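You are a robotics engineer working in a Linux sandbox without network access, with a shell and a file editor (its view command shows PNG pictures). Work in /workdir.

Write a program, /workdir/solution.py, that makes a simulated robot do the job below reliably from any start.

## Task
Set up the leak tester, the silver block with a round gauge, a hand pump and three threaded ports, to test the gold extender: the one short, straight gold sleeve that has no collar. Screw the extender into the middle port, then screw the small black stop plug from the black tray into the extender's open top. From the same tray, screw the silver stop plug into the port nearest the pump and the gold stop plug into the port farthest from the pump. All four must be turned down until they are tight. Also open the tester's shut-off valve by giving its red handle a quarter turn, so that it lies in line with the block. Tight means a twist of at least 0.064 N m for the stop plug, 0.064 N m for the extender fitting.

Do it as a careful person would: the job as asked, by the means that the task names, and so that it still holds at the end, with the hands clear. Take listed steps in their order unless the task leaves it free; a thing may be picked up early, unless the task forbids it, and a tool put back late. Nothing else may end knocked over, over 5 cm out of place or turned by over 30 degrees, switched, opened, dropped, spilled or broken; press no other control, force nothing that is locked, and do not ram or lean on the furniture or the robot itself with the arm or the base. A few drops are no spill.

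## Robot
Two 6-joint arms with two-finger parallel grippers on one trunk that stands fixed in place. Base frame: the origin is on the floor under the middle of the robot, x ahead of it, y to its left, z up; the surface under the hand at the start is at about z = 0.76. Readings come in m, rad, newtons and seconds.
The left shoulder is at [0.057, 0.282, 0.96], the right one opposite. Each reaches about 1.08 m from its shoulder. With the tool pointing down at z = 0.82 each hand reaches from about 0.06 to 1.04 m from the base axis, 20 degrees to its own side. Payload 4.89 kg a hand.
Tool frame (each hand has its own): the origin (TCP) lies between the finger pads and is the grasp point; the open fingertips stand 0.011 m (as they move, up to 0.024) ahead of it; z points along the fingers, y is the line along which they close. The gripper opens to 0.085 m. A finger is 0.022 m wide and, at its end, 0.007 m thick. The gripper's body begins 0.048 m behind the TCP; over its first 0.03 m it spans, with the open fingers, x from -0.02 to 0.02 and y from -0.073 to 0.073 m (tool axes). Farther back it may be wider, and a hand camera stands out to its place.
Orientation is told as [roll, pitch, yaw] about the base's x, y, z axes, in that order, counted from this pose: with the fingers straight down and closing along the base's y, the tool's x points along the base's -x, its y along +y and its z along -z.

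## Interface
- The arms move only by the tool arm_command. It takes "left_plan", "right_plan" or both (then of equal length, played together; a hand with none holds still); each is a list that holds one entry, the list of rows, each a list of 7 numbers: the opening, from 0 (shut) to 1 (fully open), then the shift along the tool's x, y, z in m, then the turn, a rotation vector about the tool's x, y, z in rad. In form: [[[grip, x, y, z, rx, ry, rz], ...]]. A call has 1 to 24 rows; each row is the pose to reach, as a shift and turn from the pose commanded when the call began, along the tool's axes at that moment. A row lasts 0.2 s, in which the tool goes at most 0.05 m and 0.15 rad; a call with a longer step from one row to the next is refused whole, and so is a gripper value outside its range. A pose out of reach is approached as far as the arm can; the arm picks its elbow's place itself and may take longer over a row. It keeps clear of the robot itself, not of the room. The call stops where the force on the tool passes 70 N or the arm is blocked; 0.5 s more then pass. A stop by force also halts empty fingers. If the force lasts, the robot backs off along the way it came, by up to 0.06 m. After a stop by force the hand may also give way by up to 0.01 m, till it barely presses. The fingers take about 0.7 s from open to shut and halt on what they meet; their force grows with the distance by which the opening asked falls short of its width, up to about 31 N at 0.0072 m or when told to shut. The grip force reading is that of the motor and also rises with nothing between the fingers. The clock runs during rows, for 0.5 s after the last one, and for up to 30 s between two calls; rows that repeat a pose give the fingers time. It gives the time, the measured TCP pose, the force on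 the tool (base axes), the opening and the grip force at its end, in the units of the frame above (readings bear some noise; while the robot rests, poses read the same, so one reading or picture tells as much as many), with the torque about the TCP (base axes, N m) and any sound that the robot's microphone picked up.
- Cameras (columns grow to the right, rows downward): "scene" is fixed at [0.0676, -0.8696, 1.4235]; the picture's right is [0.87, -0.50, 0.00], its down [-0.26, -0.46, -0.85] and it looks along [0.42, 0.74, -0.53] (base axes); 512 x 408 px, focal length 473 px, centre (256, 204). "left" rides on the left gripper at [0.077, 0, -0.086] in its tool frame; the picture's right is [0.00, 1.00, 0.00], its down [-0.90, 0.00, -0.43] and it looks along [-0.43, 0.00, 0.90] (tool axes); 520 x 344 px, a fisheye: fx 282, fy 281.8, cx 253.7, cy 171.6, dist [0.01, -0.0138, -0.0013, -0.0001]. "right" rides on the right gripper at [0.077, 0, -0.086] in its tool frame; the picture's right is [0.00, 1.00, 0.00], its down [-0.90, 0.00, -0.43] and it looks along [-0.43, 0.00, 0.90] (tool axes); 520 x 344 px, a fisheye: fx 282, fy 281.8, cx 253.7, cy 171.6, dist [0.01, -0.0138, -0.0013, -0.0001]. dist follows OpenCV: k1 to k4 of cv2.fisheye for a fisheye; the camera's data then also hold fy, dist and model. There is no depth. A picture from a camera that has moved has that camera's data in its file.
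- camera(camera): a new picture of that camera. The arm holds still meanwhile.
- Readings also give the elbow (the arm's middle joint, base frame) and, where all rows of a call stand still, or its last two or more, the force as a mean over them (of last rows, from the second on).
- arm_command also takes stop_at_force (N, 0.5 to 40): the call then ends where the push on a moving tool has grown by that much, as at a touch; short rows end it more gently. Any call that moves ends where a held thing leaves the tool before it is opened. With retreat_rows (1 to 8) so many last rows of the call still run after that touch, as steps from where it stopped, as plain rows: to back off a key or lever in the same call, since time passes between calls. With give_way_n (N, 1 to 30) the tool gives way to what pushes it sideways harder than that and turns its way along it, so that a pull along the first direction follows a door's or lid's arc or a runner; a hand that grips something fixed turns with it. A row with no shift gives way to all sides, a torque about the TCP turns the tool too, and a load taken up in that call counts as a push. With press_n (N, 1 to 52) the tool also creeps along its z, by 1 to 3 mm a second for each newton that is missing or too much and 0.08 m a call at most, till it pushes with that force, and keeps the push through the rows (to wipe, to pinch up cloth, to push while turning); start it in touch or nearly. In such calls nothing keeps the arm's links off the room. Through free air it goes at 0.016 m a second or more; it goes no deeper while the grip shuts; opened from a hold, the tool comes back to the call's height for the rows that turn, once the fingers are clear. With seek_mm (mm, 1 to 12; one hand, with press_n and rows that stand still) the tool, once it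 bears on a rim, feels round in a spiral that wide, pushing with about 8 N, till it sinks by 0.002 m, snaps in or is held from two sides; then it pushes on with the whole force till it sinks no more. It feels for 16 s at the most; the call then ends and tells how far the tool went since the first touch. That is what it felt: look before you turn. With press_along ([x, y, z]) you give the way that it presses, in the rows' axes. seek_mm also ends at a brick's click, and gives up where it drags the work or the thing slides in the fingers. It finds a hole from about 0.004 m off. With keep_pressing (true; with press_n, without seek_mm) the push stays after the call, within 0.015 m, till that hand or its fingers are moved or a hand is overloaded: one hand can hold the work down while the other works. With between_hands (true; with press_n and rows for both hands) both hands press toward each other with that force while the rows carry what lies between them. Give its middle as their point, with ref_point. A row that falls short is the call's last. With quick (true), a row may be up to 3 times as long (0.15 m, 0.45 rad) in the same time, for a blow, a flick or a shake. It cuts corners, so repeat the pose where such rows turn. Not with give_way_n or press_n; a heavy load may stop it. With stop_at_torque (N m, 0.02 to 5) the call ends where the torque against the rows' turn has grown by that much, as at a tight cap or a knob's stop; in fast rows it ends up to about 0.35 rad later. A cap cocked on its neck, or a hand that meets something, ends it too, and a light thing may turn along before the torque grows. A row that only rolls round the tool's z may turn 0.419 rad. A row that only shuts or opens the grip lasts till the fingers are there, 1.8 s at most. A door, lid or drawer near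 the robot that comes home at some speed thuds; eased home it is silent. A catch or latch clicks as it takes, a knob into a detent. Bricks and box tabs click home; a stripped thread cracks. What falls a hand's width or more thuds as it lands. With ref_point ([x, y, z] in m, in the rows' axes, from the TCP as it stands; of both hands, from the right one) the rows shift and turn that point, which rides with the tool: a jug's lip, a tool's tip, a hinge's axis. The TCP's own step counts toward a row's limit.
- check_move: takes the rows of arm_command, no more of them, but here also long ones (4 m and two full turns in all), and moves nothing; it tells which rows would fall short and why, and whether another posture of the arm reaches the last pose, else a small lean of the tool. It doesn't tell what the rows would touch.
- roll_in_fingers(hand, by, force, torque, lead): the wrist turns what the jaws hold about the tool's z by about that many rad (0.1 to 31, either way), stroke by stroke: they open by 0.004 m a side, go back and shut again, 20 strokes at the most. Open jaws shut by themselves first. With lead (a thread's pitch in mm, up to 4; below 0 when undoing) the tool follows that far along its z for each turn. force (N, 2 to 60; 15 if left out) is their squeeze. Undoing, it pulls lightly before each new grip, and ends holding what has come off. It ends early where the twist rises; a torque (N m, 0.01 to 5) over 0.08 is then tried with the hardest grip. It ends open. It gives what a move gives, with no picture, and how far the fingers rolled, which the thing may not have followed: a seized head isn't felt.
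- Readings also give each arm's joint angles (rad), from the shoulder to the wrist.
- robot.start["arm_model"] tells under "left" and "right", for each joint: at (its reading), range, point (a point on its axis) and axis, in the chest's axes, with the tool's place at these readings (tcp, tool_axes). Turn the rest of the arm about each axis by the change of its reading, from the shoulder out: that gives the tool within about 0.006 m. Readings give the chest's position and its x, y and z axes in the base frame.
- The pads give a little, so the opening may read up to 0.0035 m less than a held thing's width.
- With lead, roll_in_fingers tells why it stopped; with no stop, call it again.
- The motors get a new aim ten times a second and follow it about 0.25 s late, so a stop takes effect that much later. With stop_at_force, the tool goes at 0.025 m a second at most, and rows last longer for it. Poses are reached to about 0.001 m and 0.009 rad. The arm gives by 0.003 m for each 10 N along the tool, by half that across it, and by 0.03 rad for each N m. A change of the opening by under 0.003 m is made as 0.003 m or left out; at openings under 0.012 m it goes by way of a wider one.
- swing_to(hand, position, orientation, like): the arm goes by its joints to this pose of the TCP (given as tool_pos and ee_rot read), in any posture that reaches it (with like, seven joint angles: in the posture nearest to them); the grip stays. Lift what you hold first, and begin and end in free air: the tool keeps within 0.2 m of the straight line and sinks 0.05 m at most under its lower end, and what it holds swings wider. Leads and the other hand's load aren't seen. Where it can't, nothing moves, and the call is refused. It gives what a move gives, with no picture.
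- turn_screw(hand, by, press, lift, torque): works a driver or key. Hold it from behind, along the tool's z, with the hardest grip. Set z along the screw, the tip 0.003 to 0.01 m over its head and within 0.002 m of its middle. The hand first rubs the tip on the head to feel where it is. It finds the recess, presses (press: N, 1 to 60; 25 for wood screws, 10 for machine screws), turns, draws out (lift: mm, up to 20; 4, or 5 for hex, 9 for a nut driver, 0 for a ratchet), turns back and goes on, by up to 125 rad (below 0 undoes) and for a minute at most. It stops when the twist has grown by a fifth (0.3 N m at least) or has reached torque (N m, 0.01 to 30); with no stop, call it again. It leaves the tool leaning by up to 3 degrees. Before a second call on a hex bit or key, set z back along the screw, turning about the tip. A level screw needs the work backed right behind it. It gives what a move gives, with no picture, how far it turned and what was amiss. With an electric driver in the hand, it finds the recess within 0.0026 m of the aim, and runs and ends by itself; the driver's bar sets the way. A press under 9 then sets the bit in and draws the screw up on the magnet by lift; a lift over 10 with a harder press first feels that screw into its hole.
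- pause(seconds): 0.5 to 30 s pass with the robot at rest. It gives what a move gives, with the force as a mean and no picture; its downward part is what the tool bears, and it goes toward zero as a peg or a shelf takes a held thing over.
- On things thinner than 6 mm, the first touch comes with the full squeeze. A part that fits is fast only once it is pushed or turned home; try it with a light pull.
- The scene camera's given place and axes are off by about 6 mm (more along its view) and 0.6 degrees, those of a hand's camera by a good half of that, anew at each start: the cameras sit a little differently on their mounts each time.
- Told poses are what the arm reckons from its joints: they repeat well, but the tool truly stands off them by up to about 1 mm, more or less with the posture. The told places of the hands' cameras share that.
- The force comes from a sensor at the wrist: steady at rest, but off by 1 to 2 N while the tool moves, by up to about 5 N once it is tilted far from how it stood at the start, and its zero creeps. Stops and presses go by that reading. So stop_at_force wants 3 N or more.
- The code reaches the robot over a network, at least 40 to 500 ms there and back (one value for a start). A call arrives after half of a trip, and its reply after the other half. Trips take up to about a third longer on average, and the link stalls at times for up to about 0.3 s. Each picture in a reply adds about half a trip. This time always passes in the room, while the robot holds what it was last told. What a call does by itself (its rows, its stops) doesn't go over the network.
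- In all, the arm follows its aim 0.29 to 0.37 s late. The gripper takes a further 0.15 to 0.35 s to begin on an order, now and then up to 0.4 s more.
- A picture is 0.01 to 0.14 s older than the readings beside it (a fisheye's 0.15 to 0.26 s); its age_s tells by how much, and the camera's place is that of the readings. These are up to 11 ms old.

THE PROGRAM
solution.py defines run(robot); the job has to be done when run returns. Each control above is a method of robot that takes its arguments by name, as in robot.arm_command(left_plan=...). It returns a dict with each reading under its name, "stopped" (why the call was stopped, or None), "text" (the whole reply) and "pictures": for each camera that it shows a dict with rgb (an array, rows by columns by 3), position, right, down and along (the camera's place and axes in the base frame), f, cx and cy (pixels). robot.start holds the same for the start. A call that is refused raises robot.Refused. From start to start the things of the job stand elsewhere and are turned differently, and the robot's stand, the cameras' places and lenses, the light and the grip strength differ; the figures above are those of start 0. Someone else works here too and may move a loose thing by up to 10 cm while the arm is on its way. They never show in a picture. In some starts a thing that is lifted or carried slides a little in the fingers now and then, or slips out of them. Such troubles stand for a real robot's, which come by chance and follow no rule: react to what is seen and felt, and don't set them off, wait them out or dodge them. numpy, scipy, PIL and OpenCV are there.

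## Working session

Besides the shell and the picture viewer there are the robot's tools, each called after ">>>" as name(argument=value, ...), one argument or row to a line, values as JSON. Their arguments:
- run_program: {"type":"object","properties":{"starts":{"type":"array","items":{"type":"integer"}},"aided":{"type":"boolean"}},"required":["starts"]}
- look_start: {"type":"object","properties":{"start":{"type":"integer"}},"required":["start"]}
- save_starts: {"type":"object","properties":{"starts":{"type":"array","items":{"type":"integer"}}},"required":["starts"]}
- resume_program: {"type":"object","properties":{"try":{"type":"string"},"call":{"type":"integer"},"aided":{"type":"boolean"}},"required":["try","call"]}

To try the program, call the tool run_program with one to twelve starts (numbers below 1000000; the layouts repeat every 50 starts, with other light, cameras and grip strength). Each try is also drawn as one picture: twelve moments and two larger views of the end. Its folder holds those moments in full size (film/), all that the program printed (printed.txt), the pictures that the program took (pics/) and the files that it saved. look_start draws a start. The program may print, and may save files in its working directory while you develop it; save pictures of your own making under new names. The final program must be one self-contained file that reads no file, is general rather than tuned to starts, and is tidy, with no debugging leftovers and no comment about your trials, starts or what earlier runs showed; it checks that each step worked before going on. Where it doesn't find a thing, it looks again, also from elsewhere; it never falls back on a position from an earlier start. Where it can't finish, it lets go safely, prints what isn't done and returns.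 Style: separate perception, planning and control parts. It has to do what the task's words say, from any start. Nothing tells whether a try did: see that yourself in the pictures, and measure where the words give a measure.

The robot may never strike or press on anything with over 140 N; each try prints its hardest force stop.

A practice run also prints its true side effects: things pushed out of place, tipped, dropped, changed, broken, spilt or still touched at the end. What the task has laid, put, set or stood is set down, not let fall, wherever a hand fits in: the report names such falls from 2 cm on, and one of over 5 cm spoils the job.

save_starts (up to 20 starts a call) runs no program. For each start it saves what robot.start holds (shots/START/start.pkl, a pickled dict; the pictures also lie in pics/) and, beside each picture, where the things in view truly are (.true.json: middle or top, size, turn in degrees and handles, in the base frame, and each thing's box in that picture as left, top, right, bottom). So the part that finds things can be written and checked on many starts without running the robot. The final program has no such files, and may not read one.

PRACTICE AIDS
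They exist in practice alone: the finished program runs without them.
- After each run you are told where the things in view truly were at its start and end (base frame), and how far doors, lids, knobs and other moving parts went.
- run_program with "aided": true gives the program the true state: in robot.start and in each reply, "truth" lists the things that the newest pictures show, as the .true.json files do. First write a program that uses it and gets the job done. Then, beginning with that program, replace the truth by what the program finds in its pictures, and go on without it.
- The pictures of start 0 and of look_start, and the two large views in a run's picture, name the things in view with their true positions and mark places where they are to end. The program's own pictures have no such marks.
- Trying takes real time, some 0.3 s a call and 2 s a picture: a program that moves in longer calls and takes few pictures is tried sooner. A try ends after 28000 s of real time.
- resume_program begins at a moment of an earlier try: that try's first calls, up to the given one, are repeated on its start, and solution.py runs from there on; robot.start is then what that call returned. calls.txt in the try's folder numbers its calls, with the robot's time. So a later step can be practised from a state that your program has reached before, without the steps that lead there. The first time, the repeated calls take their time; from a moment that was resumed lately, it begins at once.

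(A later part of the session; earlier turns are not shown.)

View /workdir/dev/slip_030.png

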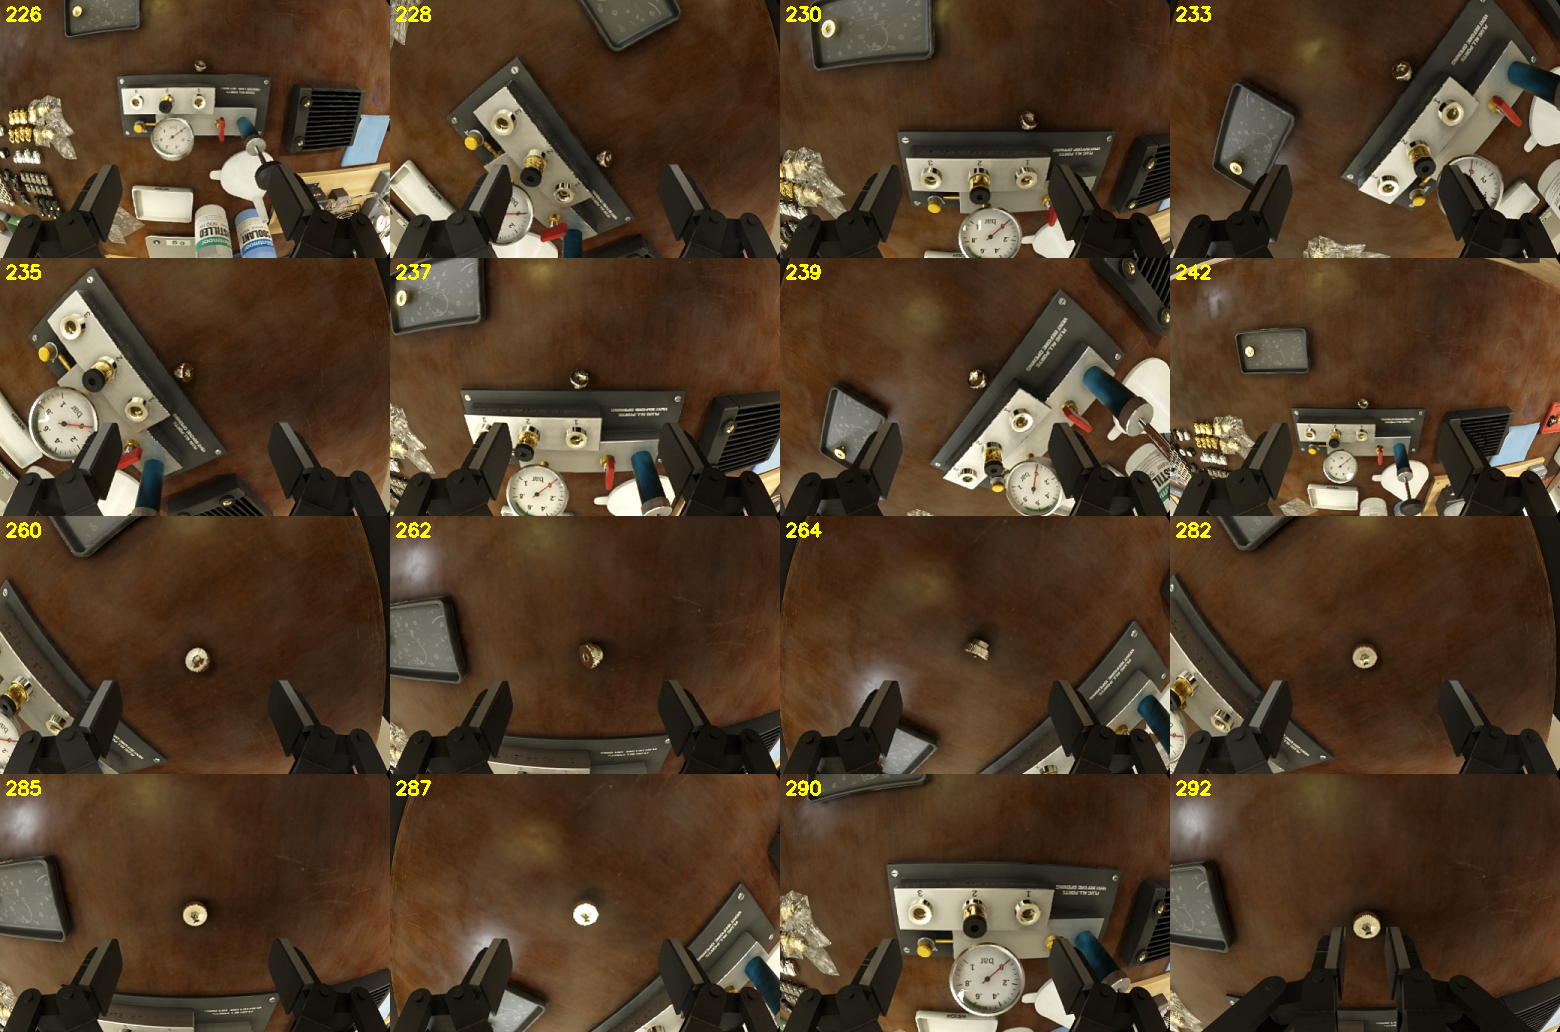

